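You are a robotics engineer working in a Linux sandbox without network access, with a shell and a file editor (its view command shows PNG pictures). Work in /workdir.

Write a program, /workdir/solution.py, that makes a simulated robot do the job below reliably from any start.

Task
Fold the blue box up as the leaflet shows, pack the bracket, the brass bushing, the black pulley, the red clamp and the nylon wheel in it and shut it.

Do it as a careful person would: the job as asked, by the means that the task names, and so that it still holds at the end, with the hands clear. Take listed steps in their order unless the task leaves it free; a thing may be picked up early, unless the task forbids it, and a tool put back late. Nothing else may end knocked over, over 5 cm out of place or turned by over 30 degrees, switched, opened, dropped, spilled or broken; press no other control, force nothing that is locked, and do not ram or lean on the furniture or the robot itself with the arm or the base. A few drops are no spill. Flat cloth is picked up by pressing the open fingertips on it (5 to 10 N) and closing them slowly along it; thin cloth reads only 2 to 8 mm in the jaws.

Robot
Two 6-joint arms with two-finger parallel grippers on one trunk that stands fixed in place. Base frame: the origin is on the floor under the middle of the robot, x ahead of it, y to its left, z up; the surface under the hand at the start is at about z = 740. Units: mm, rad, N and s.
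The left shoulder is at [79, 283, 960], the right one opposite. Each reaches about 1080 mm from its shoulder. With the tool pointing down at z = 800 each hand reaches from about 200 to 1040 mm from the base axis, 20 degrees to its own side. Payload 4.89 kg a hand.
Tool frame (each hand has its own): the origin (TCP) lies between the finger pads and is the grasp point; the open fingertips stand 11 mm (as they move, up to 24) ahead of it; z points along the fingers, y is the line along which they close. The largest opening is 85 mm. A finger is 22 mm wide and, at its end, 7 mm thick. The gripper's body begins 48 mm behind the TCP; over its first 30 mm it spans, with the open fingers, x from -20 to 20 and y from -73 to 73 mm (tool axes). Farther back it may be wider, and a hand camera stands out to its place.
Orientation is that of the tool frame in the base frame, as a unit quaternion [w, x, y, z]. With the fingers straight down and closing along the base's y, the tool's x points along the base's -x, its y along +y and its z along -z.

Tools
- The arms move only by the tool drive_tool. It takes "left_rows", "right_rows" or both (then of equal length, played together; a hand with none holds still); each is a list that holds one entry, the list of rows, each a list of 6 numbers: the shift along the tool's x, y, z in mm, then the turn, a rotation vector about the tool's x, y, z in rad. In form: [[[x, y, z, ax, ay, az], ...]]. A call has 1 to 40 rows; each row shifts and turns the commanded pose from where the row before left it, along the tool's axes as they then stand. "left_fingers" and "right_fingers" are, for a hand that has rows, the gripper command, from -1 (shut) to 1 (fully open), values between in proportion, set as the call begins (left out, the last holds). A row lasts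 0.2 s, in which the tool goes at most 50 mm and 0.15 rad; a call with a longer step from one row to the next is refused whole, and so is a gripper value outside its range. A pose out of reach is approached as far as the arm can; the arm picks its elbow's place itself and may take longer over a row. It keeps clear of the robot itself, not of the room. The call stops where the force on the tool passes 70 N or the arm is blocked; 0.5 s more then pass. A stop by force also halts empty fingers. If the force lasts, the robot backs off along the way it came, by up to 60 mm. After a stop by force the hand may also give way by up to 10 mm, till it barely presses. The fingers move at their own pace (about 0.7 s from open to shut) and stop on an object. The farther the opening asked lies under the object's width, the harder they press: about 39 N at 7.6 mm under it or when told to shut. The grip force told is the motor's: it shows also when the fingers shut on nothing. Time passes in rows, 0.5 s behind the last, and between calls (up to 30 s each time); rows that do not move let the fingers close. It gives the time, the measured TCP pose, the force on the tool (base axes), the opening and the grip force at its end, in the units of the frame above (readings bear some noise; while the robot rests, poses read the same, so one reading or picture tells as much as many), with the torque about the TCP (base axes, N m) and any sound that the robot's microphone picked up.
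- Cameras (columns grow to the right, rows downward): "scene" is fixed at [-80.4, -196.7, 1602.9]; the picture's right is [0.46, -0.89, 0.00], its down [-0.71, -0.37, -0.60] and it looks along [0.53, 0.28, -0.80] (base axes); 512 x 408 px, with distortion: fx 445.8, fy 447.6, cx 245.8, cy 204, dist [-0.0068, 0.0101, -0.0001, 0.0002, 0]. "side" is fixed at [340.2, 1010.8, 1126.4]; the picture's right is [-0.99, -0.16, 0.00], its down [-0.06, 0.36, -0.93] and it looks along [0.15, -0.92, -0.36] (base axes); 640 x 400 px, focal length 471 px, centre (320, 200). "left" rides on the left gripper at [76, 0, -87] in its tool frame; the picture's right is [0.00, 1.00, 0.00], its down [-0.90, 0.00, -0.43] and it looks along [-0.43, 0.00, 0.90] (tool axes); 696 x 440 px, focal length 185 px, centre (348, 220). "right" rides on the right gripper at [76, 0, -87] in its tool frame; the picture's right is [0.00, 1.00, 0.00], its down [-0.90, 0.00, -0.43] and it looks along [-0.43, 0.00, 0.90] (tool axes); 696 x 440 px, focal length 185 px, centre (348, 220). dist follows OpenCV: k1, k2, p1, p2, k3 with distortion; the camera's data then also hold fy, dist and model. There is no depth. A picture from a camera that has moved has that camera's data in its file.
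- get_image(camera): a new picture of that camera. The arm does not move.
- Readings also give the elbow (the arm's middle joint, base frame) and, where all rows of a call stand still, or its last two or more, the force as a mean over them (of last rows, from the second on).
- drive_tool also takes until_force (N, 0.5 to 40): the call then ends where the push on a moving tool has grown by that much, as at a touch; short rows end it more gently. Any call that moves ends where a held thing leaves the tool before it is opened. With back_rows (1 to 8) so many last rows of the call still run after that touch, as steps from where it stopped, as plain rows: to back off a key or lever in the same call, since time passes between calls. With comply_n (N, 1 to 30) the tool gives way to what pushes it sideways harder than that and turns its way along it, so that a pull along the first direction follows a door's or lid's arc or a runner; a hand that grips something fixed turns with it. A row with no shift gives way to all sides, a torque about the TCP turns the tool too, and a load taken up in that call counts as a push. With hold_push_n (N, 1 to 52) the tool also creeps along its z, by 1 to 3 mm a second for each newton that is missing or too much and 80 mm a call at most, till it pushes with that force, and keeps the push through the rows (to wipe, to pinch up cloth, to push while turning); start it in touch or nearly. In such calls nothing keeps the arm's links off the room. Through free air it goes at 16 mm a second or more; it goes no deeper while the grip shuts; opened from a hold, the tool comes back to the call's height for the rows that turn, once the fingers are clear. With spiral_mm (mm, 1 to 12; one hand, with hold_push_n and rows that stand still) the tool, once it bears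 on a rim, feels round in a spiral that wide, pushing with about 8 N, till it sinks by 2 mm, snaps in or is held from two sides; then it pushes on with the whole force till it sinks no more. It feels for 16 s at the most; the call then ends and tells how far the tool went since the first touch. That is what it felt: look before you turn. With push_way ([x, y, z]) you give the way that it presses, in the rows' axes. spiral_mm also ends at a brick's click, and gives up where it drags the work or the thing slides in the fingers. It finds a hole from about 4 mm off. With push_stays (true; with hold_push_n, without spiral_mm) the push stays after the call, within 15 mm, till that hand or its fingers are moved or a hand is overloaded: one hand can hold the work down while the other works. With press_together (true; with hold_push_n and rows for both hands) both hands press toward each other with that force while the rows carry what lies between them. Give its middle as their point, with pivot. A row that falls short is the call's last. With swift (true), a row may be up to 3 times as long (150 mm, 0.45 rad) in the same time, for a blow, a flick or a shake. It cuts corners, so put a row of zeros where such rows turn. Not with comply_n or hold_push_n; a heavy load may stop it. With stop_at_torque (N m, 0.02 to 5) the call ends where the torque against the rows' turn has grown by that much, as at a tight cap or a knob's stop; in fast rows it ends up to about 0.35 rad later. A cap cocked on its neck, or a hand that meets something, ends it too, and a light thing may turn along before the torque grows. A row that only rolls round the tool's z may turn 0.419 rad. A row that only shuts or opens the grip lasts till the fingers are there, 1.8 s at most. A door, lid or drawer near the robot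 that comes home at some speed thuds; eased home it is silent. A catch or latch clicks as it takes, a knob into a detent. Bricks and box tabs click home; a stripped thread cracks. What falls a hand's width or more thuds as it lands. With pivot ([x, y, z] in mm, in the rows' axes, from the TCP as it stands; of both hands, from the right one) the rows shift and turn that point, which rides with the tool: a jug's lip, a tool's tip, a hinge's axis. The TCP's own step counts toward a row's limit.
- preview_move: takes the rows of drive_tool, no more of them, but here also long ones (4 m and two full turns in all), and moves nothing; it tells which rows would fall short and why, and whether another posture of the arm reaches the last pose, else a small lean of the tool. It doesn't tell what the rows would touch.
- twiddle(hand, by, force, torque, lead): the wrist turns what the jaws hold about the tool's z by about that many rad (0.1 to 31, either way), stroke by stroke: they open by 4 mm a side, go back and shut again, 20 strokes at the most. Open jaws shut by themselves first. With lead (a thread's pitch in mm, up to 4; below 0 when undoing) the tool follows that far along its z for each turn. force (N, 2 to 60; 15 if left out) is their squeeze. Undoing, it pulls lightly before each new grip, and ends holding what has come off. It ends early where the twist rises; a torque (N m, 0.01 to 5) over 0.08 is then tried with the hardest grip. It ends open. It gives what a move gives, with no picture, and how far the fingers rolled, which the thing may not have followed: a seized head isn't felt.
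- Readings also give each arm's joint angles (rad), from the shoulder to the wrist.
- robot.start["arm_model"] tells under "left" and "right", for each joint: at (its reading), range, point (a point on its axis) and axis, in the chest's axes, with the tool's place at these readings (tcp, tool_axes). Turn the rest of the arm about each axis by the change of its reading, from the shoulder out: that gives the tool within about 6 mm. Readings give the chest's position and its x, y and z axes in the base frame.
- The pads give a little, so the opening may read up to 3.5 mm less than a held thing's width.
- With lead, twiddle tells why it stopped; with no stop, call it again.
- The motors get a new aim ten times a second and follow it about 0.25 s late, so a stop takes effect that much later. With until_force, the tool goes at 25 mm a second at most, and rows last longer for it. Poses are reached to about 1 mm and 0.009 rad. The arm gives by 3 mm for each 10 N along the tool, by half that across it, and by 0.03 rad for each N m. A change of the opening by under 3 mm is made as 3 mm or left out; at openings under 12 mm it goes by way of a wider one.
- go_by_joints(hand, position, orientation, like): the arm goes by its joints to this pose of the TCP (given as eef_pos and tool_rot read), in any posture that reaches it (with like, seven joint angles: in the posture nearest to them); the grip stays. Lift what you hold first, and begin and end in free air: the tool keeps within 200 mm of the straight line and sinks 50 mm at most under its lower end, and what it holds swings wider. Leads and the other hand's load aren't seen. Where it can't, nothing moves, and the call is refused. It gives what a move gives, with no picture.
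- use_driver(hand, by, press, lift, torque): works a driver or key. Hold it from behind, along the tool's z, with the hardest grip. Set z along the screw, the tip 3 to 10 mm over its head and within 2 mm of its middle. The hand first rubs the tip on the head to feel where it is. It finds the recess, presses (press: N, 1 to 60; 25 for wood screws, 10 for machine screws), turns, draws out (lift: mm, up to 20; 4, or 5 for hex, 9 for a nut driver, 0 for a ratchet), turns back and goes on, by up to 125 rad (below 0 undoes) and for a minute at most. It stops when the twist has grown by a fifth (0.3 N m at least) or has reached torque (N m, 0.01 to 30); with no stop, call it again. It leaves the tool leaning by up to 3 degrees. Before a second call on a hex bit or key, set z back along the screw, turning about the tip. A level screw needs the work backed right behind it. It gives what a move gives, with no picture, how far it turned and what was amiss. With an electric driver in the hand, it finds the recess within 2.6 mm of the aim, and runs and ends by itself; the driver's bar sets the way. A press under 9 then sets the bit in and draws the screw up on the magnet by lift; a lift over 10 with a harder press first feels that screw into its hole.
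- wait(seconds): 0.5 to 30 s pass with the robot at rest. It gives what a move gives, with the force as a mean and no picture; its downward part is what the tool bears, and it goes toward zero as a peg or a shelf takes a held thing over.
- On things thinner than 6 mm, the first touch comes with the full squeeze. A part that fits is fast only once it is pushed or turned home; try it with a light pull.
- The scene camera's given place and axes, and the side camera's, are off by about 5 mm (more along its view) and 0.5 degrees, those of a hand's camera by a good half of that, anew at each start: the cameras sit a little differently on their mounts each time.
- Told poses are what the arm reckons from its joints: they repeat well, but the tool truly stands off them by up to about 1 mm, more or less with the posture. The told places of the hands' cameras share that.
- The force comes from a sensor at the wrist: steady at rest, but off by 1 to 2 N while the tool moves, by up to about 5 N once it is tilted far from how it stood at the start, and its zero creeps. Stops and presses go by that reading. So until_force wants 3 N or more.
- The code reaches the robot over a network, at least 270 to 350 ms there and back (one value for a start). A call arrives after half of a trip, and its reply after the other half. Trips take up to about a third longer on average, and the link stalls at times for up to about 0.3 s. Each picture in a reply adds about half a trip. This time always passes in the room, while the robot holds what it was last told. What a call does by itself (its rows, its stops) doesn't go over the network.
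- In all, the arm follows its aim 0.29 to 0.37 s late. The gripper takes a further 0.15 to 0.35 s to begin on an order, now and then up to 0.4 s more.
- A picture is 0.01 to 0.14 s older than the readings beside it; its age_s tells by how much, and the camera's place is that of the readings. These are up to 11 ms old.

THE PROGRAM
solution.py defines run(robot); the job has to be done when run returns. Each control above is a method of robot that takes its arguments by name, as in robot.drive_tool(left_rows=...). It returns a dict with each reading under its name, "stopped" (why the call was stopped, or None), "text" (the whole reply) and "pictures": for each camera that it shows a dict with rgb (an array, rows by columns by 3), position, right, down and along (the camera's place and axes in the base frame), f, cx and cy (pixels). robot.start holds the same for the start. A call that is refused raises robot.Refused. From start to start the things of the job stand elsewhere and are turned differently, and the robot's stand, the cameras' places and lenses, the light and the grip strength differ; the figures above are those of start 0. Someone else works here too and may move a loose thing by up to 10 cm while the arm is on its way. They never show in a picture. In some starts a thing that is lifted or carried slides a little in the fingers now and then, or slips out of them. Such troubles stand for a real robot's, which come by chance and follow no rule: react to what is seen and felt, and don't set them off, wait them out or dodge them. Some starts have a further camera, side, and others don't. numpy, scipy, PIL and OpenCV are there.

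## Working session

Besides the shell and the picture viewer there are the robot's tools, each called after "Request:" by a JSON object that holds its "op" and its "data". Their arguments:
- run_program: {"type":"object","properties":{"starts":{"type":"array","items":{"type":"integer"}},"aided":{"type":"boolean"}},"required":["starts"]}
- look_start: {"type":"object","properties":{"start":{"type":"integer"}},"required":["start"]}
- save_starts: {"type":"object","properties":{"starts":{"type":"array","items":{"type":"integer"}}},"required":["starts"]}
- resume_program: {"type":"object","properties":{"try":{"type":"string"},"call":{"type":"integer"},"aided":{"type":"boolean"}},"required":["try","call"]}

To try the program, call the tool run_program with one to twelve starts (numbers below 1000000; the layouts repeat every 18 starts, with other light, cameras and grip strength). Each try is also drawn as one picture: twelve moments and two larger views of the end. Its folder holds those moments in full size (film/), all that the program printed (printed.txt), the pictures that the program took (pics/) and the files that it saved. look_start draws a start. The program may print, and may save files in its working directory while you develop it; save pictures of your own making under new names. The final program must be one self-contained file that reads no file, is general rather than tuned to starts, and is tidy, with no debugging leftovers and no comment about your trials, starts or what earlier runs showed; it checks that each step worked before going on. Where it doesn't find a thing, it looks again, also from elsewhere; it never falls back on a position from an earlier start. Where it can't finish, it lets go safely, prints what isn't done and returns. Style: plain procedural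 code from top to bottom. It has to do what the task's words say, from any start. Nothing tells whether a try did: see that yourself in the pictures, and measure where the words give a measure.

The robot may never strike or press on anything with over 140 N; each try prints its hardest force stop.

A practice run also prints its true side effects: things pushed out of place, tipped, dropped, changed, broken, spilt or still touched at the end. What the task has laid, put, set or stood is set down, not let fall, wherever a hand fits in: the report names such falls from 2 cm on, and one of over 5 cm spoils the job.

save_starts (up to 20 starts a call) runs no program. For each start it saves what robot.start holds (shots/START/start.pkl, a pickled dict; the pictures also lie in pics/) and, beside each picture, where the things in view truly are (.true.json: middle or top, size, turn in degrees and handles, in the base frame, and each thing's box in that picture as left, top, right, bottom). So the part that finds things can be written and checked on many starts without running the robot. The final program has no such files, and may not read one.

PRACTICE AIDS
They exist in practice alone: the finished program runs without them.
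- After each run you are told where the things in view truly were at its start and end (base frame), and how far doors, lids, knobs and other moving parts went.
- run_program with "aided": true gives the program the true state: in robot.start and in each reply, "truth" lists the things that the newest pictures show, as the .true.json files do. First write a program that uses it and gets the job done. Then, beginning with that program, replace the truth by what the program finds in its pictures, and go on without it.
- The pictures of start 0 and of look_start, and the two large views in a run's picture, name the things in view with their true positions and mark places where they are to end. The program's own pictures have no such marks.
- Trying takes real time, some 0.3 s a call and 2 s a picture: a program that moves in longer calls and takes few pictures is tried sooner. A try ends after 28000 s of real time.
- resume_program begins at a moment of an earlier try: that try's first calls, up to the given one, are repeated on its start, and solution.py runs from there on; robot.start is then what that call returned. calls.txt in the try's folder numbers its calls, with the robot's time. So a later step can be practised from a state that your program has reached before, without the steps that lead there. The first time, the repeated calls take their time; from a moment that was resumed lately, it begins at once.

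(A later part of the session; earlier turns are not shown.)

Request:
{"op": "run_program", "data": {"starts": [2016,2017,2018,2019,2020,2021,2022,2023,2024]}}

```text
start 2016: the program ran to its end; ended at 1167 s after 440 calls; force stops 0; side effects: none; picture: runs/093_start2016/film.png
truly, at the start (base frame, mm): blue box middle [477.0, 211.0, 741.0], turned -1.0 degrees; bracket middle [321.0, -49.0, 749.0], turned -91.0 degrees; blue box inside top [477.0, 213.0, 743.0], turned -1.0 degrees; brass bushing middle [260.0, 42.0, 750.0], turned 122.0 degrees; black pulley middle [518.0, -90.0, 749.0], turned -85.0 degrees; red clamp middle [452.0, -150.0, 749.0], turned 9.0 degrees; nylon wheel middle [359.0, -265.0, 750.0], turned -138.0 degrees; blue box right side middle [593.0, 209.0, 741.0], turned to 0.0 degrees (shut 90.0, open 0.0); blue box back wall middle [479.0, 323.0, 741.0], turned to -0.0 degrees (shut 90.0, open 0.0); box leaflet middle [752.0, 205.0, 873.0], turned -107.0 degrees; blue box right back ear middle [595.0, 320.0, 741.0], turned to 0.0 degrees (shut 90.0, open 0.0); blue box front wall middle [475.0, 100.0, 741.0], turned to -0.0 degrees (shut 90.0, open 0.0); blue box left side middle [361.0, 214.0, 741.0], turned to 0.0 degrees (shut 90.0, open 0.0); blue box right front ear middle [591.0, 97.0, 741.0], turned to -0.0 degrees (shut 90.0, open 0.0); blue box wall top middle [474.0, 72.0, 741.0], turned to -0.0 degrees (shut 90.0, open 0.0); blue box left back ear middle [363.0, 325.0, 741.0], turned to 0.0 degrees (shut 90.0, open 0.0)
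truly, at the end (base frame, mm): blue box middle [428.0, -66.0, 741.0], turned 1.0 degrees; bracket middle [380.0, -34.0, 752.0], turned -179.0 degrees; blue box inside top [428.0, -64.0, 743.0], turned 1.0 degrees; brass bushing middle [430.0, -34.0, 753.0], turned 121.0 degrees; black pulley middle [477.0, -32.0, 752.0], turned -83.0 degrees; red clamp middle [394.0, -94.0, 752.0], turned 1.0 degrees; nylon wheel middle [465.0, -93.0, 753.0], turned -137.0 degrees; green work shirt middle [535.0, -544.0, 781.0], its own corners (two of the hem, then the upper outer ends) [[399.0, -500.0, 742.0], [535.0, -526.0, 741.0], [449.0, -621.0, 743.0], [465.0, -465.0, 741.0]], the middle of its top edge [674.0, -553.0, 749.0], 13% lying open; bronze half nut middle [518.0, 628.0, 761.0], turned -90.0 degrees; black thumb nut middle [470.0, 628.0, 754.0], turned -90.0 degrees; bronze half nut middle [518.0, 688.0, 761.0], turned -90.0 degrees; black thumb nut middle [470.0, 688.0, 754.0], turned -90.0 degrees; short lead screw middle [568.0, 718.0, 763.0], turned 180.0 degrees; long lead screw middle [614.0, 718.0, 763.0], turned 180.0 degrees; graduated collar middle [742.0, 624.0, 783.0], turned -90.0 degrees; slide parts board middle [610.0, 718.0, 766.0], turned -90.0 degrees
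truly, parts that move: blue box right side turns from 90 (shut) to 0 (open) degrees: 0 at the start, 0 to 151.3 on the way, 90.3 at the end; blue box back wall turns from 90 (shut) to 0 (open) degrees: -0 at the start, -0.1 to 90.6 on the way, 87.7 at the end; blue box right back ear turns from 90 (shut) to 0 (open) degrees: 0 at the start, -46.8 to 160.1 on the way, 91.5 at the end; blue box front wall turns from 90 (shut) to 0 (open) degrees: -0 at the start, -0.1 to 91 on the way, 89.4 at the end; blue box left side turns from 90 (shut) to 0 (open) degrees: 0 at the start, 0 to 149.8 on the way, 90.2 at the end; blue box right front ear turns from 90 (shut) to 0 (open) degrees: -0 at the start, -46.9 to 155.1 on the way, 89.6 at the end; blue box wall top turns from 90 (shut) to 0 (open) degrees: -0 at the start, -0.2 to 98.4 on the way, 89.3 at the end; blue box left back ear turns from 90 (shut) to 0 (open) degrees: 0 at the start, -41.2 to 160.7 on the way, 91.4 at the end
While getting ready: the red clamp is not in the fingers
The box is folded, packed and shut.

start 2017: the program ran to its end; ended at 1083 s after 409 calls; force stops 0; side effects: none; picture: runs/093_start2017/film.png
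truly, at the start (base frame, mm): blue box middle [433.0, 171.0, 741.0], turned 1.0 degrees; bracket middle [318.0, -206.0, 749.0], turned -1.0 degrees; blue box inside top [433.0, 172.0, 743.0], turned 1.0 degrees; brass bushing middle [360.0, -72.0, 750.0], turned 18.0 degrees; black pulley middle [378.0, -138.0, 749.0], turned 129.0 degrees; red clamp middle [445.0, -87.0, 749.0], turned -112.0 degrees; nylon wheel middle [485.0, -195.0, 750.0], turned 177.0 degrees; box leaflet middle [723.0, 253.0, 873.0], turned -78.0 degrees; green work shirt middle [535.0, -544.0, 781.0], its own corners (two of the hem, then the upper outer ends) [[399.0, -500.0, 742.0], [535.0, -526.0, 741.0], [449.0, -621.0, 743.0], [465.0, -465.0, 741.0]], the middle of its top edge [674.0, -553.0, 749.0], 13% lying open; blue box right side middle [549.0, 172.0, 741.0], turned to 0.0 degrees (shut 90.0, open 0.0); blue box right front ear middle [551.0, 60.0, 741.0], turned to -0.0 degrees (shut 90.0, open 0.0); blue box right back ear middle [548.0, 283.0, 741.0], turned to 0.0 degrees (shut 90.0, open 0.0); blue box front wall middle [435.0, 59.0, 741.0], turned to -0.0 degrees (shut 90.0, open 0.0); blue box back wall middle [432.0, 282.0, 741.0], turned to -0.0 degrees (shut 90.0, open 0.0); blue box wall top middle [435.0, 31.0, 741.0], turned to -0.0 degrees (shut 90.0, open 0.0); blue box inner wall middle [436.0, 4.0, 741.0], turned to 0.0 degrees (shut 90.0, open 0.0)
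truly, at the end (base frame, mm): blue box middle [491.0, -16.0, 741.0], turned 15.0 degrees; bracket middle [437.0, 3.0, 752.0], turned 15.0 degrees; blue box inside top [491.0, -14.0, 743.0], turned 15.0 degrees; brass bushing middle [485.0, 16.0, 753.0], turned 28.0 degrees; black pulley middle [530.0, 28.0, 752.0], turned 135.0 degrees; red clamp middle [463.0, -53.0, 752.0], turned -164.0 degrees; nylon wheel middle [533.0, -33.0, 753.0], turned -179.0 degrees; green work shirt middle [535.0, -544.0, 781.0], its own corners (two of the hem, then the upper outer ends) [[399.0, -500.0, 742.0], [535.0, -526.0, 741.0], [449.0, -621.0, 743.0], [465.0, -465.0, 741.0]], the middle of its top edge [674.0, -553.0, 749.0], 13% lying open; bronze half nut middle [518.0, 628.0, 761.0], turned -90.0 degrees; black thumb nut middle [470.0, 628.0, 754.0], turned -90.0 degrees; bronze half nut middle [518.0, 688.0, 761.0], turned -90.0 degrees; black thumb nut middle [470.0, 688.0, 754.0], turned -90.0 degrees; short lead screw middle [568.0, 718.0, 763.0], turned 180.0 degrees; wing lock screw middle [518.0, 748.0, 766.0], turned -90.0 degrees; long lead screw middle [614.0, 718.0, 763.0], turned 180.0 degrees; brass thumb nut middle [470.0, 748.0, 754.0], turned -90.0 degrees
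truly, parts that move: blue box right side turns from 90 (shut) to 0 (open) degrees: 0 at the start, 0 to 150.5 on the way, 90.5 at the end; blue box right front ear turns from 90 (shut) to 0 (open) degrees: -0 at the start, -43.7 to 153.1 on the way, 89.6 at the end; blue box right back ear turns from 90 (shut) to 0 (open) degrees: 0 at the start, -43.7 to 160.2 on the way, 91.6 at the end; blue box front wall turns from 90 (shut) to 0 (open) degrees: -0 at the start, -0.1 to 90.9 on the way, 89.4 at the end; blue box back wall turns from 90 (shut) to 0 (open) degrees: -0 at the start, -0 to 90.6 on the way, 87.7 at the end; blue box wall top turns from 90 (shut) to 0 (open) degrees: -0 at the start, -0.3 to 98.4 on the way, 90.6 at the end; blue box inner wall turns from 90 (shut) to 0 (open) degrees: 0 at the start, 0 to 105.7 on the way, 88.5 at the end; blue box lid flap turns from 90 (shut) to 0 (open) degrees: 0 at the start, -1 to 124.5 on the way, 85.8 at the end
While getting ready: the red clamp is not in the fingers
The box is folded, packed and shut.

start 2018: the program ran to its end; ended at 1068 s after 380 calls; force stops 0; side effects: none; picture: runs/093_start2018/film.png
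truly, at the start (base frame, mm): blue box middle [562.0, 258.0, 741.0], turned 16.0 degrees; bracket middle [367.0, -13.0, 749.0], turned -135.0 degrees; blue box inside top [562.0, 259.0, 743.0], turned 16.0 degrees; brass bushing middle [552.0, 18.0, 750.0], turned -160.0 degrees; black pulley middle [515.0, -70.0, 749.0], turned 67.0 degrees; red clamp middle [673.0, -111.0, 749.0], turned -5.0 degrees; nylon wheel middle [594.0, -85.0, 750.0], turned 49.0 degrees; blue box back wall middle [531.0, 364.0, 741.0], turned to -0.0 degrees (shut 90.0, open 0.0); blue box right back ear middle [643.0, 396.0, 741.0], turned to 0.0 degrees (shut 90.0, open 0.0); blue box lid middle [502.0, 466.0, 741.0], turned to 0.0 degrees (shut 90.0, open 0.0); blue box left back ear middle [420.0, 332.0, 741.0], turned to 0.0 degrees (shut 90.0, open 0.0); blue box right lid wing middle [603.0, 499.0, 741.0], turned to 0.0 degrees (shut 90.0, open 0.0); blue box right side middle [674.0, 290.0, 741.0], turned to 0.0 degrees (shut 90.0, open 0.0); blue box left lid wing middle [399.0, 440.0, 741.0], turned to 0.0 degrees (shut 90.0, open 0.0); blue box left side middle [451.0, 225.0, 741.0], turned to 0.0 degrees (shut 90.0, open 0.0); blue box lid flap middle [473.0, 564.0, 741.0], turned to 0.0 degrees (shut 90.0, open 0.0)
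truly, at the end (base frame, mm): blue box middle [579.0, 111.0, 741.0], turned 13.0 degrees; bracket middle [525.0, 132.0, 752.0], turned -167.0 degrees; blue box inside top [579.0, 113.0, 743.0], turned 13.0 degrees; brass bushing middle [576.0, 144.0, 753.0], turned -157.0 degrees; black pulley middle [619.0, 154.0, 752.0], turned 69.0 degrees; red clamp middle [550.0, 76.0, 752.0], turned 13.0 degrees; nylon wheel middle [619.0, 92.0, 753.0], turned 73.0 degrees; green work shirt middle [635.0, -494.0, 781.0], its own corners (two of the hem, then the upper outer ends) [[499.0, -450.0, 742.0], [635.0, -476.0, 741.0], [549.0, -570.0, 743.0], [565.0, -415.0, 741.0]], the middle of its top edge [774.0, -503.0, 749.0], 13% lying open; black thumb nut middle [570.0, 678.0, 754.0], turned -90.0 degrees; bronze half nut middle [618.0, 678.0, 761.0], turned -90.0 degrees; black thumb nut middle [570.0, 738.0, 754.0], turned -90.0 degrees; bronze half nut middle [618.0, 738.0, 761.0], turned -90.0 degrees; blue box back wall middle [560.0, 197.0, 766.0], turned to 87.6 degrees (shut 90.0, open 0.0); brass thumb nut middle [570.0, 798.0, 754.0], turned -90.0 degrees
truly, parts that move: blue box back wall turns from 90 (shut) to 0 (open) degrees: -0 at the start, -0 to 90.6 on the way, 87.6 at the end; blue box right back ear turns from 90 (shut) to 0 (open) degrees: 0 at the start, -50.2 to 160.1 on the way, 92.1 at the end; blue box lid turns from 90 (shut) to 0 (open) degrees: 0 at the start, -1.3 to 92.9 on the way, 92.9 at the end; blue box left back ear turns from 90 (shut) to 0 (open) degrees: 0 at the start, -48.5 to 161.5 on the way, 92 at the end; blue box right lid wing turns from 90 (shut) to 0 (open) degrees: 0 at the start, 0 to 162.2 on the way, 96 at the end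; blue box right side turns from 90 (shut) to 0 (open) degrees: 0 at the start, 0 to 152.2 on the way, 91.2 at the end; blue box left lid wing turns from 90 (shut) to 0 (open) degrees: 0 at the start, 0 to 158.6 on the way, 93.9 at the end; blue box left side turns from 90 (shut) to 0 (open) degrees: 0 at the start, 0 to 151.7 on the way, 91.1 at the end
While getting ready: the nylon wheel is not in the fingers
The box is folded, packed and shut.

start 2019: the program ran to its end; ended at 940 s after 343 calls; force stops 0; side effects: none; picture: runs/093_start2019/film.png
truly, at the start (base frame, mm): blue box middle [536.0, 132.0, 741.0], turned -12.0 degrees; bracket middle [490.0, -230.0, 749.0], turned -62.0 degrees; blue box inside top [536.0, 134.0, 743.0], turned -12.0 degrees; brass bushing middle [616.0, -291.0, 750.0], turned -84.0 degrees; black pulley middle [579.0, -208.0, 749.0], turned 100.0 degrees; red clamp middle [415.0, -160.0, 749.0], turned 107.0 degrees; nylon wheel middle [361.0, -27.0, 750.0], turned 13.0 degrees; blue box back wall middle [559.0, 241.0, 741.0], turned to -0.0 degrees (shut 90.0, open 0.0); box leaflet middle [800.0, 172.0, 873.0], turned -96.0 degrees; blue box right back ear middle [672.0, 216.0, 741.0], turned to 0.0 degrees (shut 90.0, open 0.0); blue box right side middle [650.0, 108.0, 741.0], turned to 0.0 degrees (shut 90.0, open 0.0); blue box lid middle [581.0, 345.0, 741.0], turned to 0.0 degrees (shut 90.0, open 0.0); blue box left back ear middle [445.0, 265.0, 741.0], turned to 0.0 degrees (shut 90.0, open 0.0); blue box right lid wing middle [685.0, 326.0, 741.0], turned to 0.0 degrees (shut 90.0, open 0.0); blue box left side middle [422.0, 156.0, 741.0], turned to 0.0 degrees (shut 90.0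, open 0.0); blue box front wall middle [513.0, 23.0, 741.0], turned to -0.0 degrees (shut 90.0, open 0.0)
truly, at the end (base frame, mm): blue box middle [487.0, 123.0, 741.0], turned -12.0 degrees; bracket middle [448.0, 165.0, 752.0], turned -12.0 degrees; blue box inside top [488.0, 125.0, 743.0], turned -12.0 degrees; brass bushing middle [496.0, 154.0, 753.0], turned -79.0 degrees; black pulley middle [542.0, 144.0, 752.0], turned 97.0 degrees; red clamp middle [447.0, 103.0, 752.0], turned 167.0 degrees; nylon wheel middle [516.0, 88.0, 753.0], turned 10.0 degrees; black thumb nut middle [570.0, 578.0, 754.0], turned -90.0 degrees; green work shirt middle [635.0, -594.0, 781.0], its own corners (two of the hem, then the upper outer ends) [[499.0, -550.0, 742.0], [635.0, -576.0, 741.0], [549.0, -670.0, 743.0], [565.0, -515.0, 741.0]], the middle of its top edge [774.0, -603.0, 749.0], 13% lying open; bronze half nut middle [618.0, 578.0, 761.0], turned -90.0 degrees; black thumb nut middle [570.0, 638.0, 754.0], turned -90.0 degrees; bronze half nut middle [618.0, 638.0, 761.0], turned -90.0 degrees; brass thumb nut middle [570.0, 698.0, 754.0], turned -90.0 degrees; wing lock screw middle [618.0, 698.0, 766.0], turned -90.0 degrees; short lead screw middle [668.0, 668.0, 763.0], turned 180.0 degrees; blue box left back ear middle [442.0, 217.0, 766.0], turned to 92.4 degrees (shut 90.0, open 0.0)
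truly, parts that move: blue box back wall turns from 90 (shut) to 0 (open) degrees: -0 at the start, -0 to 90.6 on the way, 87.8 at the end; blue box right back ear turns from 90 (shut) to 0 (open) degrees: 0 at the start, -46.9 to 157.4 on the way, 90.8 at the end; blue box right side turns from 90 (shut) to 0 (open) degrees: 0 at the start, 0 to 151.3 on the way, 90.3 at the end; blue box lid turns from 90 (shut) to 0 (open) degrees: 0 at the start, -1.3 to 93.4 on the way, 93.4 at the end; blue box left back ear turns from 90 (shut) to 0 (open) degrees: 0 at the start, -47.9 to 162.5 on the way, 92.4 at the end; blue box right lid wing turns from 90 (shut) to 0 (open) degrees: 0 at the start, 0 to 161.9 on the way, 95.8 at the end; blue box left side turns from 90 (shut) to 0 (open) degrees: 0 at the start, 0 to 151.5 on the way, 90.3 at the end; blue box front wall turns from 90 (shut) to 0 (open) degrees: -0 at the start, -0.1 to 90.8 on the way, 89.4 at the end
The box is folded, packed and shut.

start 2020: the program ran to its end; ended at 1007 s after 360 calls; force stops 0; side effects: none; picture: runs/093_start2020/film.png
truly, at the start (base frame, mm): blue box middle [655.0, 92.0, 741.0], turned 50.0 degrees; bracket middle [892.0, -226.0, 749.0], turned 87.0 degrees; blue box inside top [653.0, 93.0, 743.0], turned 50.0 degrees; brass bushing middle [759.0, -152.0, 750.0], turned -108.0 degrees; black pulley middle [968.0, 106.0, 749.0], turned -72.0 degrees; red clamp middle [828.0, -190.0, 749.0], turned 113.0 degrees; nylon wheel middle [850.0, -56.0, 750.0], turned 55.0 degrees; blue box right back ear middle [644.0, 252.0, 741.0], turned to 0.0 degrees (shut 90.0, open 0.0); blue box right side middle [729.0, 181.0, 741.0], turned to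 0.0 degrees (shut 90.0, open 0.0); blue box right lid wing middle [554.0, 315.0, 741.0], turned to 0.0 degrees (shut 90.0, open 0.0); blue box back wall middle [569.0, 164.0, 741.0], turned to -0.0 degrees (shut 90.0, open 0.0); blue box lid middle [488.0, 232.0, 741.0], turned to 0.0 degrees (shut 90.0, open 0.0); blue box right front ear middle [815.0, 109.0, 741.0], turned to -0.0 degrees (shut 90.0, open 0.0); box leaflet middle [1008.0, 336.0, 873.0], turned -38.0 degrees; blue box lid flap middle [410.0, 297.0, 741.0], turned to 0.0 degrees (shut 90.0, open 0.0); blue box front wall middle [740.0, 21.0, 741.0], turned to -0.0 degrees (shut 90.0, open 0.0)
truly, at the end (base frame, mm): blue box middle [656.0, 76.0, 741.0], turned 17.0 degrees; bracket middle [600.0, 94.0, 752.0], turned 16.0 degrees; blue box inside top [655.0, 78.0, 743.0], turned 17.0 degrees; brass bushing middle [650.0, 108.0, 753.0], turned -111.0 degrees; black pulley middle [693.0, 121.0, 752.0], turned -93.0 degrees; red clamp middle [628.0, 39.0, 752.0], turned -164.0 degrees; nylon wheel middle [698.0, 60.0, 753.0], turned 52.0 degrees; bronze half nut middle [453.0, 492.0, 761.0], turned -45.0 degrees; bronze half nut middle [410.0, 535.0, 761.0], turned -45.0 degrees; black thumb nut middle [419.0, 458.0, 754.0], turned -45.0 degrees; short lead screw middle [425.0, 591.0, 763.0], turned -135.0 degrees; black thumb nut middle [376.0, 501.0, 754.0], turned -45.0 degrees; long lead screw middle [457.0, 624.0, 763.0], turned -135.0 degrees; wing lock screw middle [368.0, 577.0, 766.0], turned -45.0 degrees; slide parts board middle [454.0, 621.0, 766.0], turned -45.0 degrees; graduated collar middle [614.0, 648.0, 783.0], turned -45.0 degrees
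truly, parts that move: blue box right back ear turns from 90 (shut) to 0 (open) degrees: 0 at the start, -55.1 to 160.1 on the way, 92.5 at the end; blue box right side turns from 90 (shut) to 0 (open) degrees: 0 at the start, 0 to 153.6 on the way, 91.3 at the end; blue box right lid wing turns from 90 (shut) to 0 (open) degrees: 0 at the start, 0 to 161.6 on the way, 95.6 at the end; blue box back wall turns from 90 (shut) to 0 (open) degrees: -0 at the start, -0.1 to 90.6 on the way, 87.8 at the end; blue box lid turns from 90 (shut) to 0 (open) degrees: 0 at the start, -1 to 94.1 on the way, 94.1 at the end; blue box right front ear turns from 90 (shut) to 0 (open) degrees: -0 at the start, -55.1 to 152.5 on the way, 89.6 at the end; blue box lid flap turns from 90 (shut) to 0 (open) degrees: 0 at the start, -1.2 to 123.8 on the way, 85.7 at the end; blue box front wall turns from 90 (shut) to 0 (open) degrees: -0 at the start, -0.1 to 91 on the way, 89.4 at the end
The box is folded, packed and shut.

start 2021: the program ran to its end; ended at 1248 s after 469 calls; force stops 0; side effects: none; picture: runs/093_start2021/film.png
truly, at the start (base frame, mm): blue box middle [419.0, 66.0, 741.0], turned -21.0 degrees; bracket middle [596.0, -117.0, 749.0], turned -3.0 degrees; blue box inside top [420.0, 68.0, 743.0], turned -21.0 degrees; brass bushing middle [340.0, -178.0, 750.0], turned 9.0 degrees; black pulley middle [590.0, -31.0, 749.0], turned 64.0 degrees; red clamp middle [502.0, -207.0, 749.0], turned 112.0 degrees; nylon wheel middle [509.0, -341.0, 750.0], turned 2.0 degrees; box leaflet middle [790.0, 138.0, 873.0], turned -100.0 degrees; green work shirt middle [585.0, -644.0, 781.0], its own corners (two of the hem, then the upper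 outer ends) [[449.0, -600.0, 742.0], [585.0, -626.0, 741.0], [499.0, -721.0, 743.0], [515.0, -565.0, 741.0]], the middle of its top edge [724.0, -653.0, 749.0], 13% lying open; blue box right back ear middle [567.0, 128.0, 741.0], turned to 0.0 degrees (shut 90.0, open 0.0); blue box right lid wing middle [598.0, 234.0, 741.0], turned to 0.0 degrees (shut 90.0, open 0.0); blue box right side middle [528.0, 24.0, 741.0], turned to 0.0 degrees (shut 90.0, open 0.0); blue box back wall middle [459.0, 170.0, 741.0], turned to -0.0 degrees (shut 90.0, open 0.0); blue box lid middle [498.0, 269.0, 741.0], turned to 0.0 degrees (shut 90.0, open 0.0); blue box lid flap middle [534.0, 364.0, 741.0], turned to 0.0 degrees (shut 90.0, open 0.0); blue box right front ear middle [487.0, -81.0, 741.0], turned to -0.0 degrees (shut 90.0, open 0.0)
truly, at the end (base frame, mm): blue box middle [430.0, 85.0, 741.0], turned -28.0 degrees; bracket middle [402.0, 135.0, 752.0], turned -28.0 degrees; blue box inside top [431.0, 87.0, 743.0], turned -28.0 degrees; brass bushing middle [445.0, 112.0, 753.0], turned 11.0 degrees; black pulley middle [488.0, 90.0, 752.0], turned 66.0 degrees; red clamp middle [384.0, 76.0, 752.0], turned 152.0 degrees; nylon wheel middle [446.0, 43.0, 753.0], turned 4.0 degrees; black thumb nut middle [520.0, 528.0, 754.0], turned -90.0 degrees; bronze half nut middle [568.0, 528.0, 761.0], turned -90.0 degrees; black thumb nut middle [520.0, 588.0, 754.0], turned -90.0 degrees; bronze half nut middle [568.0, 588.0, 761.0], turned -90.0 degrees; green work shirt middle [585.0, -644.0, 781.0], its own corners (two of the hem, then the upper outer ends) [[449.0, -600.0, 742.0], [585.0, -626.0, 741.0], [499.0, -721.0, 743.0], [515.0, -565.0, 741.0]], the middle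 of its top edge [724.0, -653.0, 749.0], 13% lying open; wing lock screw middle [568.0, 648.0, 766.0], turned -90.0 degrees; brass thumb nut middle [520.0, 648.0, 754.0], turned -90.0 degrees; short lead screw middle [618.0, 618.0, 763.0], turned 180.0 degrees; long lead screw middle [664.0, 618.0, 763.0], turned 180.0 degrees
truly, parts that move: blue box right back ear turns from 90 (shut) to 0 (open) degrees: 0 at the start, -46.3 to 158.7 on the way, 90.9 at the end; blue box right lid wing turns from 90 (shut) to 0 (open) degrees: 0 at the start, 0 to 160.2 on the way, 94.8 at the end; blue box right side turns from 90 (shut) to 0 (open) degrees: 0 at the start, 0 to 151.2 on the way, 91.1 at the end; blue box back wall turns from 90 (shut) to 0 (open) degrees: -0 at the start, -0.1 to 90.6 on the way, 87.6 at the end; blue box lid turns from 90 (shut) to 0 (open) degrees: 0 at the start, -1.4 to 93.4 on the way, 93.4 at the end; blue box lid flap turns from 90 (shut) to 0 (open) degrees: 0 at the start, -1.1 to 123.1 on the way, 86.3 at the end; blue box right front ear turns from 90 (shut) to 0 (open) degrees: -0 at the start, -46.3 to 152.4 on the way, 89.6 at the end; blue box left lid wing turns from 90 (shut) to 0 (open) degrees: 0 at the start, 0 to 159.5 on the way, 94.3 at the end
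While packing the bracket: stopped in row 3 (right hand): the held thing left the tool; the commanded pose is now the measured one
While packing the black pulley: the black pulley is not where it was
While packing the black pulley: the black pulley is not where it was
While packing the black pulley: the black pulley is not where it was
While packing the black pulley: the black pulley is not where it was
While packing the black pulley: the black pulley is not where it was
The box is folded, packed and shut.

start 2022: the program ran to its end; ended at 1133 s after 412 calls; force stops 1, the hardest at 70 N; side effects: none; picture: runs/093_start2022/film.png
truly, at the start (base frame, mm): blue box middle [592.0, 297.0, 741.0], turned -29.0 degrees; bracket middle [428.0, 19.0, 749.0], turned -138.0 degrees; blue box inside top [593.0, 299.0, 743.0], turned -29.0 degrees; brass bushing middle [506.0, 100.0, 750.0], turned 101.0 degrees; black pulley middle [530.0, -81.0, 749.0], turned -20.0 degrees; red clamp middle [652.0, -77.0, 749.0], turned 10.0 degrees; nylon wheel middle [731.0, 44.0, 750.0], turned -142.0 degrees; blue box left side middle [491.0, 354.0, 741.0], turned to 0.0 degrees (shut 90.0, open 0.0); blue box left front ear middle [436.0, 256.0, 741.0], turned to -0.0 degrees (shut 90.0, open 0.0); blue box left back ear middle [545.0, 451.0, 741.0], turned to 0.0 degrees (shut 90.0, open 0.0); blue box front wall middle [538.0, 200.0, 741.0], turned to -0.0 degrees (shut 90.0, open 0.0); blue box back wall middle [646.0, 395.0, 741.0], turned to -0.0 degrees (shut 90.0, open 0.0); blue box wall top middle [524.0, 176.0, 741.0], turned to -0.0 degrees (shut 90.0, open 0.0); blue box inner wall middle [511.0, 152.0, 741.0], turned to -0.0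 degrees (shut 90.0, open 0.0); blue box right side middle [693.0, 241.0, 741.0], turned to 0.0 degrees (shut 90.0, open 0.0); blue box left lid wing middle [607.0, 542.0, 741.0], turned to 0.0 degrees (shut 90.0, open 0.0)
truly, at the end (base frame, mm): blue box middle [532.0, 125.0, 741.0], turned -26.0 degrees; bracket middle [504.0, 174.0, 752.0], turned 155.0 degrees; blue box inside top [533.0, 127.0, 743.0], turned -26.0 degrees; brass bushing middle [549.0, 153.0, 753.0], turned 106.0 degrees; black pulley middle [593.0, 132.0, 752.0], turned -15.0 degrees; red clamp middle [489.0, 114.0, 752.0], turned -25.0 degrees; nylon wheel middle [552.0, 84.0, 753.0], turned -137.0 degrees; green work shirt middle [685.0, -444.0, 781.0], its own corners (two of the hem, then the upper outer ends) [[549.0, -400.0, 742.0], [685.0, -426.0, 741.0], [599.0, -521.0, 743.0], [615.0, -365.0, 741.0]], the middle of its top edge [824.0, -453.0, 749.0], 13% lying open; blue box left back ear middle [510.0, 227.0, 765.0], turned to 92.0 degrees (shut 90.0, open 0.0); black thumb nut middle [620.0, 728.0, 754.0], turned -90.0 degrees; bronze half nut middle [668.0, 728.0, 761.0], turned -90.0 degrees; blue box back wall middle [570.0, 204.0, 766.0], turned to 87.6 degrees (shut 90.0, open 0.0)
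truly, parts that move: blue box left side turns from 90 (shut) to 0 (open) degrees: 0 at the start, 0 to 151.8 on the way, 91.2 at the end; blue box left front ear turns from 90 (shut) to 0 (open) degrees: -0 at the start, -49.1 to 153.1 on the way, 89.6 at the end; blue box left back ear turns from 90 (shut) to 0 (open) degrees: 0 at the start, -49 to 160.9 on the way, 92 at the end; blue box front wall turns from 90 (shut) to 0 (open) degrees: -0 at the start, -0.1 to 91 on the way, 89.4 at the end; blue box back wall turns from 90 (shut) to 0 (open) degrees: -0 at the start, -0 to 90.6 on the way, 87.6 at the end; blue box wall top turns from 90 (shut) to 0 (open) degrees: -0 at the start, -0.1 to 98.9 on the way, 89.5 at the end; blue box inner wall turns from 90 (shut) to 0 (open) degrees: -0 at the start, -0 to 107.6 on the way, 89.6 at the end; blue box right side turns from 90 (shut) to 0 (open) degrees: 0 at the start, 0 to 146.7 on the way, 90.4 at the end
While folding the left side: stopped in row 7 (right hand): the force on the tool passed its limit at 70 N (the readings are from after the stop); the commanded pose is now the measured one
The box is folded, packed and shut.

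start 2023: the program ran to its end; ended at 934 s after 350 calls; force stops 0; side effects: none; picture: runs/093_start2023/film.png
truly, at the start (base frame, mm): blue box middle [488.0, 174.0, 741.0], turned 0.0 degrees; bracket middle [604.0, -251.0, 749.0], turned -141.0 degrees; blue box inside top [488.0, 175.0, 743.0], turned 0.0 degrees; brass bushing middle [521.0, -115.0, 750.0], turned -24.0 degrees; black pulley middle [683.0, 27.0, 749.0], turned -100.0 degrees; red clamp middle [420.0, -113.0, 749.0], turned -100.0 degrees; nylon wheel middle [623.0, -101.0, 750.0], turned -8.0 degrees; blue box right side middle [604.0, 173.0, 741.0], turned to 0.0 degrees (shut 90.0, open 0.0); blue box back wall middle [488.0, 285.0, 741.0], turned to -0.0 degrees (shut 90.0, open 0.0); blue box right back ear middle [604.0, 284.0, 741.0], turned to 0.0 degrees (shut 90.0, open 0.0); blue box front wall middle [487.0, 62.0, 741.0], turned to -0.0 degrees (shut 90.0, open 0.0); blue box right front ear middle [603.0, 61.0, 741.0], turned to -0.0 degrees (shut 90.0, open 0.0); blue box left side middle [371.0, 174.0, 741.0], turned to 0.0 degrees (shut 90.0, open 0.0); blue box wall top middle [487.0, 34.0, 741.0], turned to -0.0 degrees (shut 90.0, open 0.0); blue box left back ear middle [372.0, 285.0, 741.0], turned to 0.0 degrees (shut 90.0, open 0.0); blue box inner wall middle [487.0, 7.0, 741.0], turned to -0.0 degrees (shut 90.0, open 0.0)
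truly, at the end (base frame, mm): blue box middle [540.0, 133.0, 741.0], turned 1.0 degrees; bracket middle [492.0, 163.0, 752.0], turned -179.0 degrees; blue box inside top [540.0, 135.0, 743.0], turned 1.0 degrees; brass bushing middle [543.0, 164.0, 753.0], turned -21.0 degrees; black pulley middle [589.0, 165.0, 752.0], turned -101.0 degrees; red clamp middle [506.0, 103.0, 752.0], turned -179.0 degrees; nylon wheel middle [576.0, 104.0, 753.0], turned -7.0 degrees; green work shirt middle [685.0, -544.0, 781.0], its own corners (two of the hem, then the upper outer ends) [[549.0, -500.0, 742.0], [685.0, -526.0, 741.0], [599.0, -620.0, 743.0], [615.0, -465.0, 741.0]], the middle of its top edge [824.0, -553.0, 749.0], 13% lying open; black thumb nut middle [620.0, 628.0, 754.0], turned -90.0 degrees; bronze half nut middle [668.0, 628.0, 761.0], turned -90.0 degrees; black thumb nut middle [620.0, 688.0, 754.0], turned -90.0 degrees; bronze half nut middle [668.0, 688.0, 761.0], turned -90.0 degrees; blue box back wall middle [539.0, 220.0, 766.0], turned to 87.6 degrees (shut 90.0, open 0.0); blue box left back ear middle [475.0, 214.0, 766.0], turned to 91.4 degrees (shut 90.0, open 0.0); brass thumb nut middle [620.0, 748.0, 754.0], turned -90.0 degrees; blue box right back ear middle [603.0, 216.0, 766.0], turned to 91.7 degrees (shut 90.0, open 0.0)
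truly, parts that move: blue box right side turns from 90 (shut) to 0 (open) degrees: 0 at the start, 0 to 152.6 on the way, 90.3 at the end; blue box back wall turns from 90 (shut) to 0 (open) degrees: -0 at the start, -0 to 90.6 on the way, 87.6 at the end; blue box right back ear turns from 90 (shut) to 0 (open) degrees: 0 at the start, -51.6 to 159.6 on the way, 91.7 at the end; blue box front wall turns from 90 (shut) to 0 (open) degrees: -0 at the start, -0 to 90.8 on the way, 89.4 at the end; blue box right front ear turns from 90 (shut) to 0 (open) degrees: -0 at the start, -51.6 to 152.9 on the way, 89.6 at the end; blue box left side turns from 90 (shut) to 0 (open) degrees: 0 at the start, 0 to 151.8 on the way, 90.3 at the end; blue box wall top turns from 90 (shut) to 0 (open) degrees: -0 at the start, -0 to 98.3 on the way, 89.2 at the end; blue box left back ear turns from 90 (shut) to 0 (open) degrees: 0 at the start, -49 to 160.8 on the way, 91.4 at the end
The box is folded, packed and shut.

start 2024: the program ran to its end; ended at 1089 s after 414 calls; force stops 0; side effects: none; picture: runs/093_start2024/film.png
truly, at the start (base frame, mm): blue box middle [404.0, 252.0, 741.0], turned 9.0 degrees; bracket middle [357.0, -180.0, 749.0], turned -155.0 degrees; blue box inside top [403.0, 254.0, 743.0], turned 9.0 degrees; brass bushing middle [584.0, -53.0, 750.0], turned -174.0 degrees; black pulley middle [505.0, -139.0, 749.0], turned 21.0 degrees; red clamp middle [497.0, -22.0, 749.0], turned -148.0 degrees; nylon wheel middle [389.0, -15.0, 750.0], turned -59.0 degrees; box leaflet middle [785.0, 228.0, 873.0], turned -76.0 degrees; blue box right side middle [518.0, 270.0, 741.0], turned to 0.0 degrees (shut 90.0, open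 0.0); blue box right back ear middle [501.0, 380.0, 741.0], turned to 0.0 degrees (shut 90.0, open 0.0); green work shirt middle [535.0, -444.0, 781.0], its own corners (two of the hem, then the upper outer ends) [[399.0, -400.0, 742.0], [535.0, -426.0, 741.0], [449.0, -521.0, 743.0], [465.0, -365.0, 741.0]], the middle of its top edge [674.0, -453.0, 749.0], 13% lying open; blue box right front ear middle [536.0, 159.0, 741.0], turned to -0.0 degrees (shut 90.0, open 0.0); blue box right lid wing middle [474.0, 487.0, 741.0], turned to 0.0 degrees (shut 90.0, open 0.0); blue box back wall middle [386.0, 362.0, 741.0], turned to -0.0 degrees (shut 90.0, open 0.0); blue box lid middle [370.0, 467.0, 741.0], turned to 0.0 degrees (shut 90.0, open 0.0); blue box front wall middle [421.0, 142.0, 741.0], turned to -0.0 degrees (shut 90.0, open 0.0)
truly, at the end (base frame, mm): blue box middle [542.0, 40.0, 741.0], turned 12.0 degrees; bracket middle [488.0, 61.0, 752.0], turned -168.0 degrees; blue box inside top [542.0, 42.0, 743.0], turned 12.0 degrees; brass bushing middle [538.0, 71.0, 753.0], turned -171.0 degrees; black pulley middle [583.0, 81.0, 752.0], turned 24.0 degrees; red clamp middle [512.0, 4.0, 752.0], turned -167.0 degrees; nylon wheel middle [582.0, 19.0, 753.0], turned -58.0 degrees; green work shirt middle [535.0, -444.0, 781.0], its own corners (two of the hem, then the upper outer ends) [[399.0, -400.0, 742.0], [535.0, -426.0, 741.0], [449.0, -521.0, 743.0], [465.0, -365.0, 741.0]], the middle of its top edge [674.0, -453.0, 749.0], 13% lying open; bronze half nut middle [518.0, 728.0, 761.0], turned -90.0 degrees; black thumb nut middle [470.0, 728.0, 754.0], turned -90.0 degrees; bronze half nut middle [518.0, 788.0, 761.0], turned -90.0 degrees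; black thumb nut middle [470.0, 788.0, 754.0], turned -90.0 degrees
truly, parts that move: blue box right side turns from 90 (shut) to 0 (open) degrees: 0 at the start, 0 to 155.5 on the way, 91.3 at the end; blue box right back ear turns from 90 (shut) to 0 (open) degrees: 0 at the start, -61.5 to 158.9 on the way, 91.2 at the end; blue box right front ear turns from 90 (shut) to 0 (open) degrees: -0 at the start, -61.5 to 154.1 on the way, 89.6 at the end; blue box right lid wing turns from 90 (shut) to 0 (open) degrees: 0 at the start, 0 to 163.9 on the way, 97 at the end; blue box back wall turns from 90 (shut) to 0 (open) degrees: -0 at the start, -0 to 90.6 on the way, 87.6 at the end; blue box lid turns from 90 (shut) to 0 (open) degrees: 0 at the start, -1.1 to 92.8 on the way, 92.8 at the end; blue box front wall turns from 90 (shut) to 0 (open) degrees: -0 at the start, -0.1 to 91 on the way, 89.4 at the end; blue box lid flap turns from 90 (shut) to 0 (open) degrees: 0 at the start, -1.2 to 127.7 on the way, 86.9 at the end
While getting ready: the brass bushing is not in the fingers
The box is folded, packed and shut.
```

```bash
cd /workdir; ls runs/093_start2021/pics | tr '\n' ' ' | sed 's/\.json//g' | cut -c1-2500; echo; cat runs/093_start2021/printed.txt; cat src/c_see.py
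```

```text
000_left 000_left.png 000_right 000_right.png 000_scene 000_scene.png 000_side 000_side.png 006_left 006_left.png 009_left 009_left.png 011_left 011_left.png 016_right 016_right.png 018_right 018_right.png 021_right 021_right.png 025_right 025_right.png 055_left 055_left.png 057_left 057_left.png 060_left 060_left.png 063_left 063_left.png 065_left 065_left.png 071_right 071_right.png 073_right 073_right.png 076_right 076_right.png 078_right 078_right.png 100_left 100_left.png 122_left 122_left.png 147_right 147_right.png 177_right 177_right.png 184_right 184_right.png 206_left 206_left.png 209_right 209_right.png 230_right 230_right.png 250_left 250_left.png 270_left 270_left.png 289_left 289_left.png 292_right 292_right.png 304_left 304_left.png 306_left 306_left.png 308_left 308_left.png 311_right 311_right.png 313_right 313_right.png 316_right 316_right.png 319_right 319_right.png 321_right 321_right.png 332_right 332_right.png 336_right 336_right.png 347_right 347_right.png 350_right 350_right.png 354_left 354_left.png 356_left 356_left.png 359_left 359_left.png 362_right 362_right.png 364_right 364_right.png 366_right 366_right.png 369_right 369_right.png 371_right 371_right.png 375_left 375_left.png 377_left 377_left.png 380_left 380_left.png 383_right 383_right.png 385_right 385_right.png 387_right 387_right.png 390_right 390_right.png 392_right 392_right.png 396_left 396_left.png 399_left 399_left.png 401_left 401_left.png 404_right 404_right.png 406_right 406_right.png 408_right 408_right.png 411_right 411_right.png 413_right 413_right.png 417_left 417_left.png 420_left 420_left.png 422_left 422_left.png 425_right 425_right.png 427_right 427_right.png 429_right 429_right.png 432_right 432_right.png 434_right 434_right.png 438_left 438_left.png 440_left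 440_left.png 443_left 443_left.png 446_right 446_right.png 448_right 448_right.png 450_right 450_right.png 453_right 453_right.png 455_right 455_right.png 466_right 466_right.png 470_right 470_right.png 481_right 481_right.png 484_right 484_right.png 495_right 495_right.png 499_right 499_right.png 523_right 523_right.png 525_right 525_right.png 

While packing the bracket: stopped in row 3 (right hand): the held thing left the tool; the commanded pose is now the measured one
While packing the black pulley: the black pulley is not where it was
While packing the black pulley: the black pulley is not where it was
While packing the black pulley: the black pulley is not where it was
While packing the black pulley: the black pulley is not where it was
While packing the black pulley: the black pulley is not where it was
The box is folded, packed and shut.
# ---------------------------------------------------------------- pictures
def make_view(hand, picture):
    """A hand camera's picture, with a mask for each colour. Colours are taken relative to the table's wood."""
    rgb = picture['rgb'].astype(np.float32)
    red, green, blue = cv2.split(np.log(cv2.GaussianBlur(rgb, (0, 0), 0.8) + 8))
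    warmth = np.maximum(red - blue, 0) * ((red - green < 0.4) & (red > 4))
    warm = warmth >= 0.6 * np.percentile(warmth, 97)
    redness, coolness, light = (level - np.median(level[warm]) for level in (red - green, blue - green, green))
    grey = (redness < -0.075) & (redness > -0.33) & (coolness > 0.04)
    brass = (coolness < -0.15) & (redness < 0.3)
    glare = (redness < -0.075) & (light > 0.1) & (cv2.dilate(brass.astype(np.uint8), np.ones((7, 7), np.uint8)) > 0)
    masks = {
        'wood': (np.abs(redness) < 0.075) & (np.abs(coolness) < 0.12) & (light > -1),
        'blue': (coolness - redness > 0.85) & (coolness > 0.4),
        'bracket': grey & (coolness > 0.18) & (light > -0.25),
        'brass bushing': brass | glare,
        'black pulley': grey & (coolness > 0.15) & (light < 0) | (light < -1) & (np.abs(redness + 0.1) < 0.15),
        'red clamp': (redness > 0.22) & (coolness > -0.15),
        'nylon wheel': grey & (light > 0.1),
    }
    centre = np.array([picture['cx'], picture['cy']]) - 0.5
    gripper = np.array([(0, 0.6), (0.3, 0.6), (0.3, 0.1), (0.58, 0.1), (0.8, 0.4), (1.15, 0.45), (2.4, 1.8), (0, 1.8)])
    hidden = draw(red.shape, [centre + picture['f'] * gripper * [sign, 1] for sign in (-1, 1)])
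    return SimpleNamespace(
        hand=hand, position=np.array(picture['position']), focal=picture['f'], centre=centre,
        axes=np.array([picture['right'], picture['down'], picture['along']]).T,
        masks=masks, open=hidden == 0, blueness=rgb[..., 2] - 0.55 * rgb[..., 0],
        box_gain=(1.25 * masks['blue'] - 0.75 * masks['wood'] - 0.25).astype(np.float32))


def camera(view, trim=None):
    """Place, axes and focal length of a view's camera, corrected for how it sits on its mount."""
    trim = job.trim[view.hand] if trim is None else trim
    return view.position + view.axes @ trim[:3], view.axes @ turn(trim[3:6], 1), view.focal * (1 + trim[6] / 100)


def project(view, points, trim=None):
    position, axes, focal = camera(view, trim)
    local = (points - position) @ axes
    return view.centre + focal * local[..., :2] / np.maximum(local[..., 2:], 1)


def sample(image, pixels):
    pixels = np.clip(pixels, -9, 9999).astype(np.float32)
    return cv2.remap(image.astype(np.float32), pixels[..., 0], pixels[..., 1], cv2.INTER_LINEAR)


def draw(shape, outlines):
    mask = np.zeros(shape, np.uint8)
    for outline in outlines:
        cv2.fillPoly(mask, [np.round(np.clip(outline, -5000, 5000) * 16).astype(np.int32)], 1, shift=4)
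    return mask


def gain_within(gain, outlines):
    """The sum of an image over the outlines. Drawing adds half a pixel all round, which is taken off again."""
    mask = draw(gain.shape, outlines)
    return float((gain * (mask + cv2.erode(mask, np.ones((3, 3), np.uint8)))).sum()) / 2


# ---------------------------------------------------------------- finding the box
def box_outlines(view, pose, folds):
    faces = panel_faces(folds, base_to_box(pose, camera(view)[0]))
    return faces, [project(view, box_to_base(pose, face)) for face in faces.values()]


def box_score(views, pose, folds):
    return sum(gain_within(view.box_gain, box_outlines(view, pose, folds)[1]) for view in views)


def box_edges(view, pose, reach):
    """Points on the box's rim, each with its outward way in the picture and the pixel where blue really ends."""
    faces, outlines = box_outlines(view, pose, job.folds)
    loose, points, ahead = set(), [], []
    for name, face in faces.items():
        if job.folds.get(name, 0) > 0 and name not in job.locked or PANELS[name][0] in loose:
            loose.add(name)
        else:
            for start, end in zip(face, np.roll(face, -1, 0)):
                length = np.linalg.norm(end - start)
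                for along in np.arange(4, length - 3, 6):
                    points.append(start + (end - start) * along / length)
                    ahead.append(start + (end - start) * (along + 1) / length)
    points = np.array(points)
    pixels = project(view, box_to_base(pose, points))
    tangent = project(view, box_to_base(pose, ahead)) - pixels
    normal = tangent[:, ::-1] * [-1, 1] / (np.linalg.norm(tangent, axis=1, keepdims=True) + 1e-9)
    steps = np.arange(-reach - 5, reach + 5.1, 0.5)
    lines = pixels[:, None] + normal[:, None] * steps[:, None]
    covered, wood, blue, level = (sample(image, lines) for image in (
        draw(view.open.shape, outlines), view.masks['wood'], view.masks['blue'], view.blueness))
    rim = (covered[:, (steps >= 2) & (steps <= 6)].max(1) < 0.5) & (covered[:, steps == -3][:, 0] > 0.5)
    inner, outer = level[:, 4:-16], level[:, 16:-4]
    excess = [level[:, 10 + k:level.shape[1] - 10 + k] - (inner + outer) / 2 for k in (0, 1)]
    crossing = (excess[0] > 0) & (excess[1] <= 0) & (inner > outer + 12)
    crossing &= (blue[:, 4:-16] > 0.5) & (wood[:, 20:] > 0.5)
    offset = np.where(crossing, steps[10:-10] + 0.5 * excess[0] / np.maximum(excess[0] - excess[1], 1e-6), 99)
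    offset = offset[np.arange(len(offset)), np.abs(offset).argmin(1)]
    found = rim & (offset < 99)
    return points[found], normal[found], (pixels + normal * offset[:, None])[found]


def fit_box(views, pose, calibrate=False):
    """Refine the box's pose on its rim, and on request the cameras' mounts and the table's height with it.

    Returns the pose and how many rim points agree with it."""
    hands = sorted({view.hand for view in views}) if calibrate else []
    height = 1.5 if calibrate and not job.felt else 1e-3
    spread = np.array([40, 40, height, 10, 0.4] + [3, 3, 4, 0.4, 0.4, 0.4, 1.5] * len(hands))
    prior = np.concatenate([pose, [-0.2], np.zeros(7 * len(hands))])
    values = np.concatenate([prior[:5]] + [job.trim[hand] for hand in hands])

    def misses(values, edges):
        trims = {hand: values[5 + 7 * k:12 + 7 * k] for k, hand in enumerate(hands)}
        return values[4] + np.concatenate([
            ((project(view, box_to_base(values[:4], points), trims.get(view.hand)) - seen) * normal).sum(1)
            for view, (points, normal, seen) in zip(views, edges)])

    for reach in (14, 9, 5, 3, 3):
        edges = [box_edges(view, values[:4], reach) for view in views]
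        for _ in range(3):
            miss = misses(values, edges)
            slope = np.stack([(misses(values + step, edges) - miss) / 0.01 for step in 0.01 * np.eye(len(values))], 1)
            weight = 1 / (1 + (miss / (reach / 5)) ** 2)
            values -= np.linalg.solve(slope.T @ (slope * weight[:, None]) + np.diag(spread ** -2),
                                      slope.T @ (weight * miss) + (values - prior) / spread ** 2)
        job.trim.update({hand: values[5 + 7 * k:12 + 7 * k].copy() for k, hand in enumerate(hands)})
    return values[:4], int((np.abs(misses(values, edges)) < 1).sum())


def fold_angle(views, name, angles):
    """The angle of a crease that fits the pictures best."""
    scores = [box_score(views, job.pose, {**job.folds, name: angle}) for angle in angles]
    return float(angles[int(np.argmax(scores))])


# ---------------------------------------------------------------- the table from above
CELL = 4
GRID = np.stack(np.meshgrid(np.arange(100, 1300, CELL), np.arange(-800, 900, CELL), indexing='ij'), -1).astype(float)


def cells(points):
    """Where points of the base frame lie in a map, as columns and rows."""
    return ((np.asarray(points)[..., :2] - GRID[0, 0]) / CELL)[..., ::-1]


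def read_map(image, points):
    where = cells(points)
    column, row = np.clip(np.round(where.reshape(-1, 2)).astype(int), 0, np.array(image.shape[::-1]) - 1).T
    return image[row, column].reshape(where.shape[:-1])


def distance_to(mask):
    return distance_transform_edt(~mask) * CELL if mask.any() else np.full(mask.shape, 999.0)


def colour_map(views, colour, height):
    """For each cell at that height, the share of the views that show this colour there."""
    points = np.dstack([GRID, np.full(GRID.shape[:2], height)])
    hits, seen = 0, 0.2
    for view in views:
        pixels = project(view, points)
        steep = np.linalg.norm(GRID - view.position[:2], axis=2) < 2.2 * (view.position[2] - height)
        hits += sample(view.masks[colour] & view.open, pixels) * steep
        seen += sample(view.open, pixels) * steep
    return hits / seen


def find_blank(views, height):
    """The flat blank's pose: the largest blue patch on the table, tried either way round."""
    _, labels, stats, _ = cv2.connectedComponentsWithStats((colour_map(views, 'blue', height) > 0.6).astype(np.uint8))
    if len(stats) < 2:
        raise Trouble('no blue blank in view')
    patch = GRID[labels == 1 + stats[1:, cv2.CC_STAT_AREA].argmax()]
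    way = np.linalg.eigh(np.cov(patch.T))[1][:, 1]
    guesses = [[*(patch.mean(0) - 67 * end), height, np.degrees(np.arctan2(-end[0], end[1]))] for end in (way, -way)]
    fits = [climb(lambda pose: box_score(views, pose, {}), guess, [8, 8, 0, 2], 2) for guess in guesses]
    return max(fits, key=lambda fit: fit[1])[0]


def map_table(views):
    """Map how far each cell lies inside the table's edge, and how far from bulky things such as the leaflet."""
    wood = colour_map(views, 'wood', job.pose[2]) > 0.45
    wood = distance_to(distance_to(~wood) > 8) <= 8
    faces = panel_faces(job.folds, 500 * UP).values()
    box = distance_to(draw(wood.shape, [cells(box_to_base(job.pose, face)) for face in faces]) > 0) <= 6
    labels = cv2.connectedComponents((wood | box).astype(np.uint8), connectivity=4)[1]
    corners = np.argwhere(wood & (labels == read_map(labels, job.pose)))[:, ::-1].astype(np.int32)
    if len(corners) < 1000:
        raise Trouble('no table in view')
    table = draw(wood.shape, [cv2.convexHull(corners)[:, 0]]) > 0
    job.inside = distance_to(~table) - distance_to(table) - CELL / 2 * np.where(table, 1, -1)
    other = table & ~wood & ~box
    job.room = distance_to(other & (distance_to(distance_to(~other) > 36) < 66))


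# ---------------------------------------------------------------- finding the parts
def fit_part(views, name, guess):
    """A part's place (x, y, yaw) by its outline, and how much more of its colour shows inside that than round it."""
    def outlines(view, place, grown):
        solids = part_solids(name, place, grown)
        return [cv2.convexHull(project(view, solid).astype(np.float32))[:, 0] for solid in solids]

    patches = []
    for view in views:
        middle = project(view, np.array([*guess[:2], job.pose[2] + 10]))
        if sample(view.open, middle[None, None])[0, 0] > 0.5:
            left, top = np.maximum(middle.astype(int) - 70, 0)
            own, wood, blue, seen = (mask[top:top + 140, left:left + 140] for mask in (
                view.masks[name], view.masks['wood'], view.masks['blue'], view.open))
            gain = np.where(own, 1, np.where(wood | blue, -1, 0.2)) * seen
            patches.append((view, np.array([left, top]), gain, own & seen, seen))

    def total(place, layer, grown=0):
        return sum(gain_within(patch[layer], [outline - patch[1] for outline in outlines(patch[0], place, grown)])
                   for patch in patches)

    yaws = [0] if PARTS[name].round else [0, 60, 120]
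    fits = [climb(lambda place: total(place, 2), [*guess[:2], yaw], [4, 4, 16 * (len(yaws) > 1)], 4) for yaw in yaws]
    place = max(fits, key=lambda fit: fit[1])[0]
    (own, area), (wider_own, wider_area) = ([total(place, layer, grown) for layer in (3, 4)] for grown in (0, 14))
    return place, own / max(area, 1) - (wider_own - own) / max(wider_area - area, 1)


def find_part(views, name, region):
    """The place of a part within a region of the map, or None."""
    share = colour_map(views, name, job.pose[2] + 15).astype(np.float32)
    peaks = cv2.GaussianBlur(share, (0, 0), 9 / CELL) - 2 * cv2.GaussianBlur(share, (0, 0), 45 / CELL)
    peaks = peaks * region
    for other, place in job.places.items():
        if other != name:
            peaks[np.linalg.norm(GRID - place[:2], axis=2) < 20] = 0
    best, least = None, 0.5
    for _ in range(3):
        if peaks.max() < 0.12:
            break
        guess = GRID[np.unravel_index(peaks.argmax(), peaks.shape)]
        place, match = fit_part(views, name, guess)
        if match > least:
            best, least = place, match
        peaks[np.linalg.norm(GRID - guess, axis=2) < 30] = 0
    return best
```

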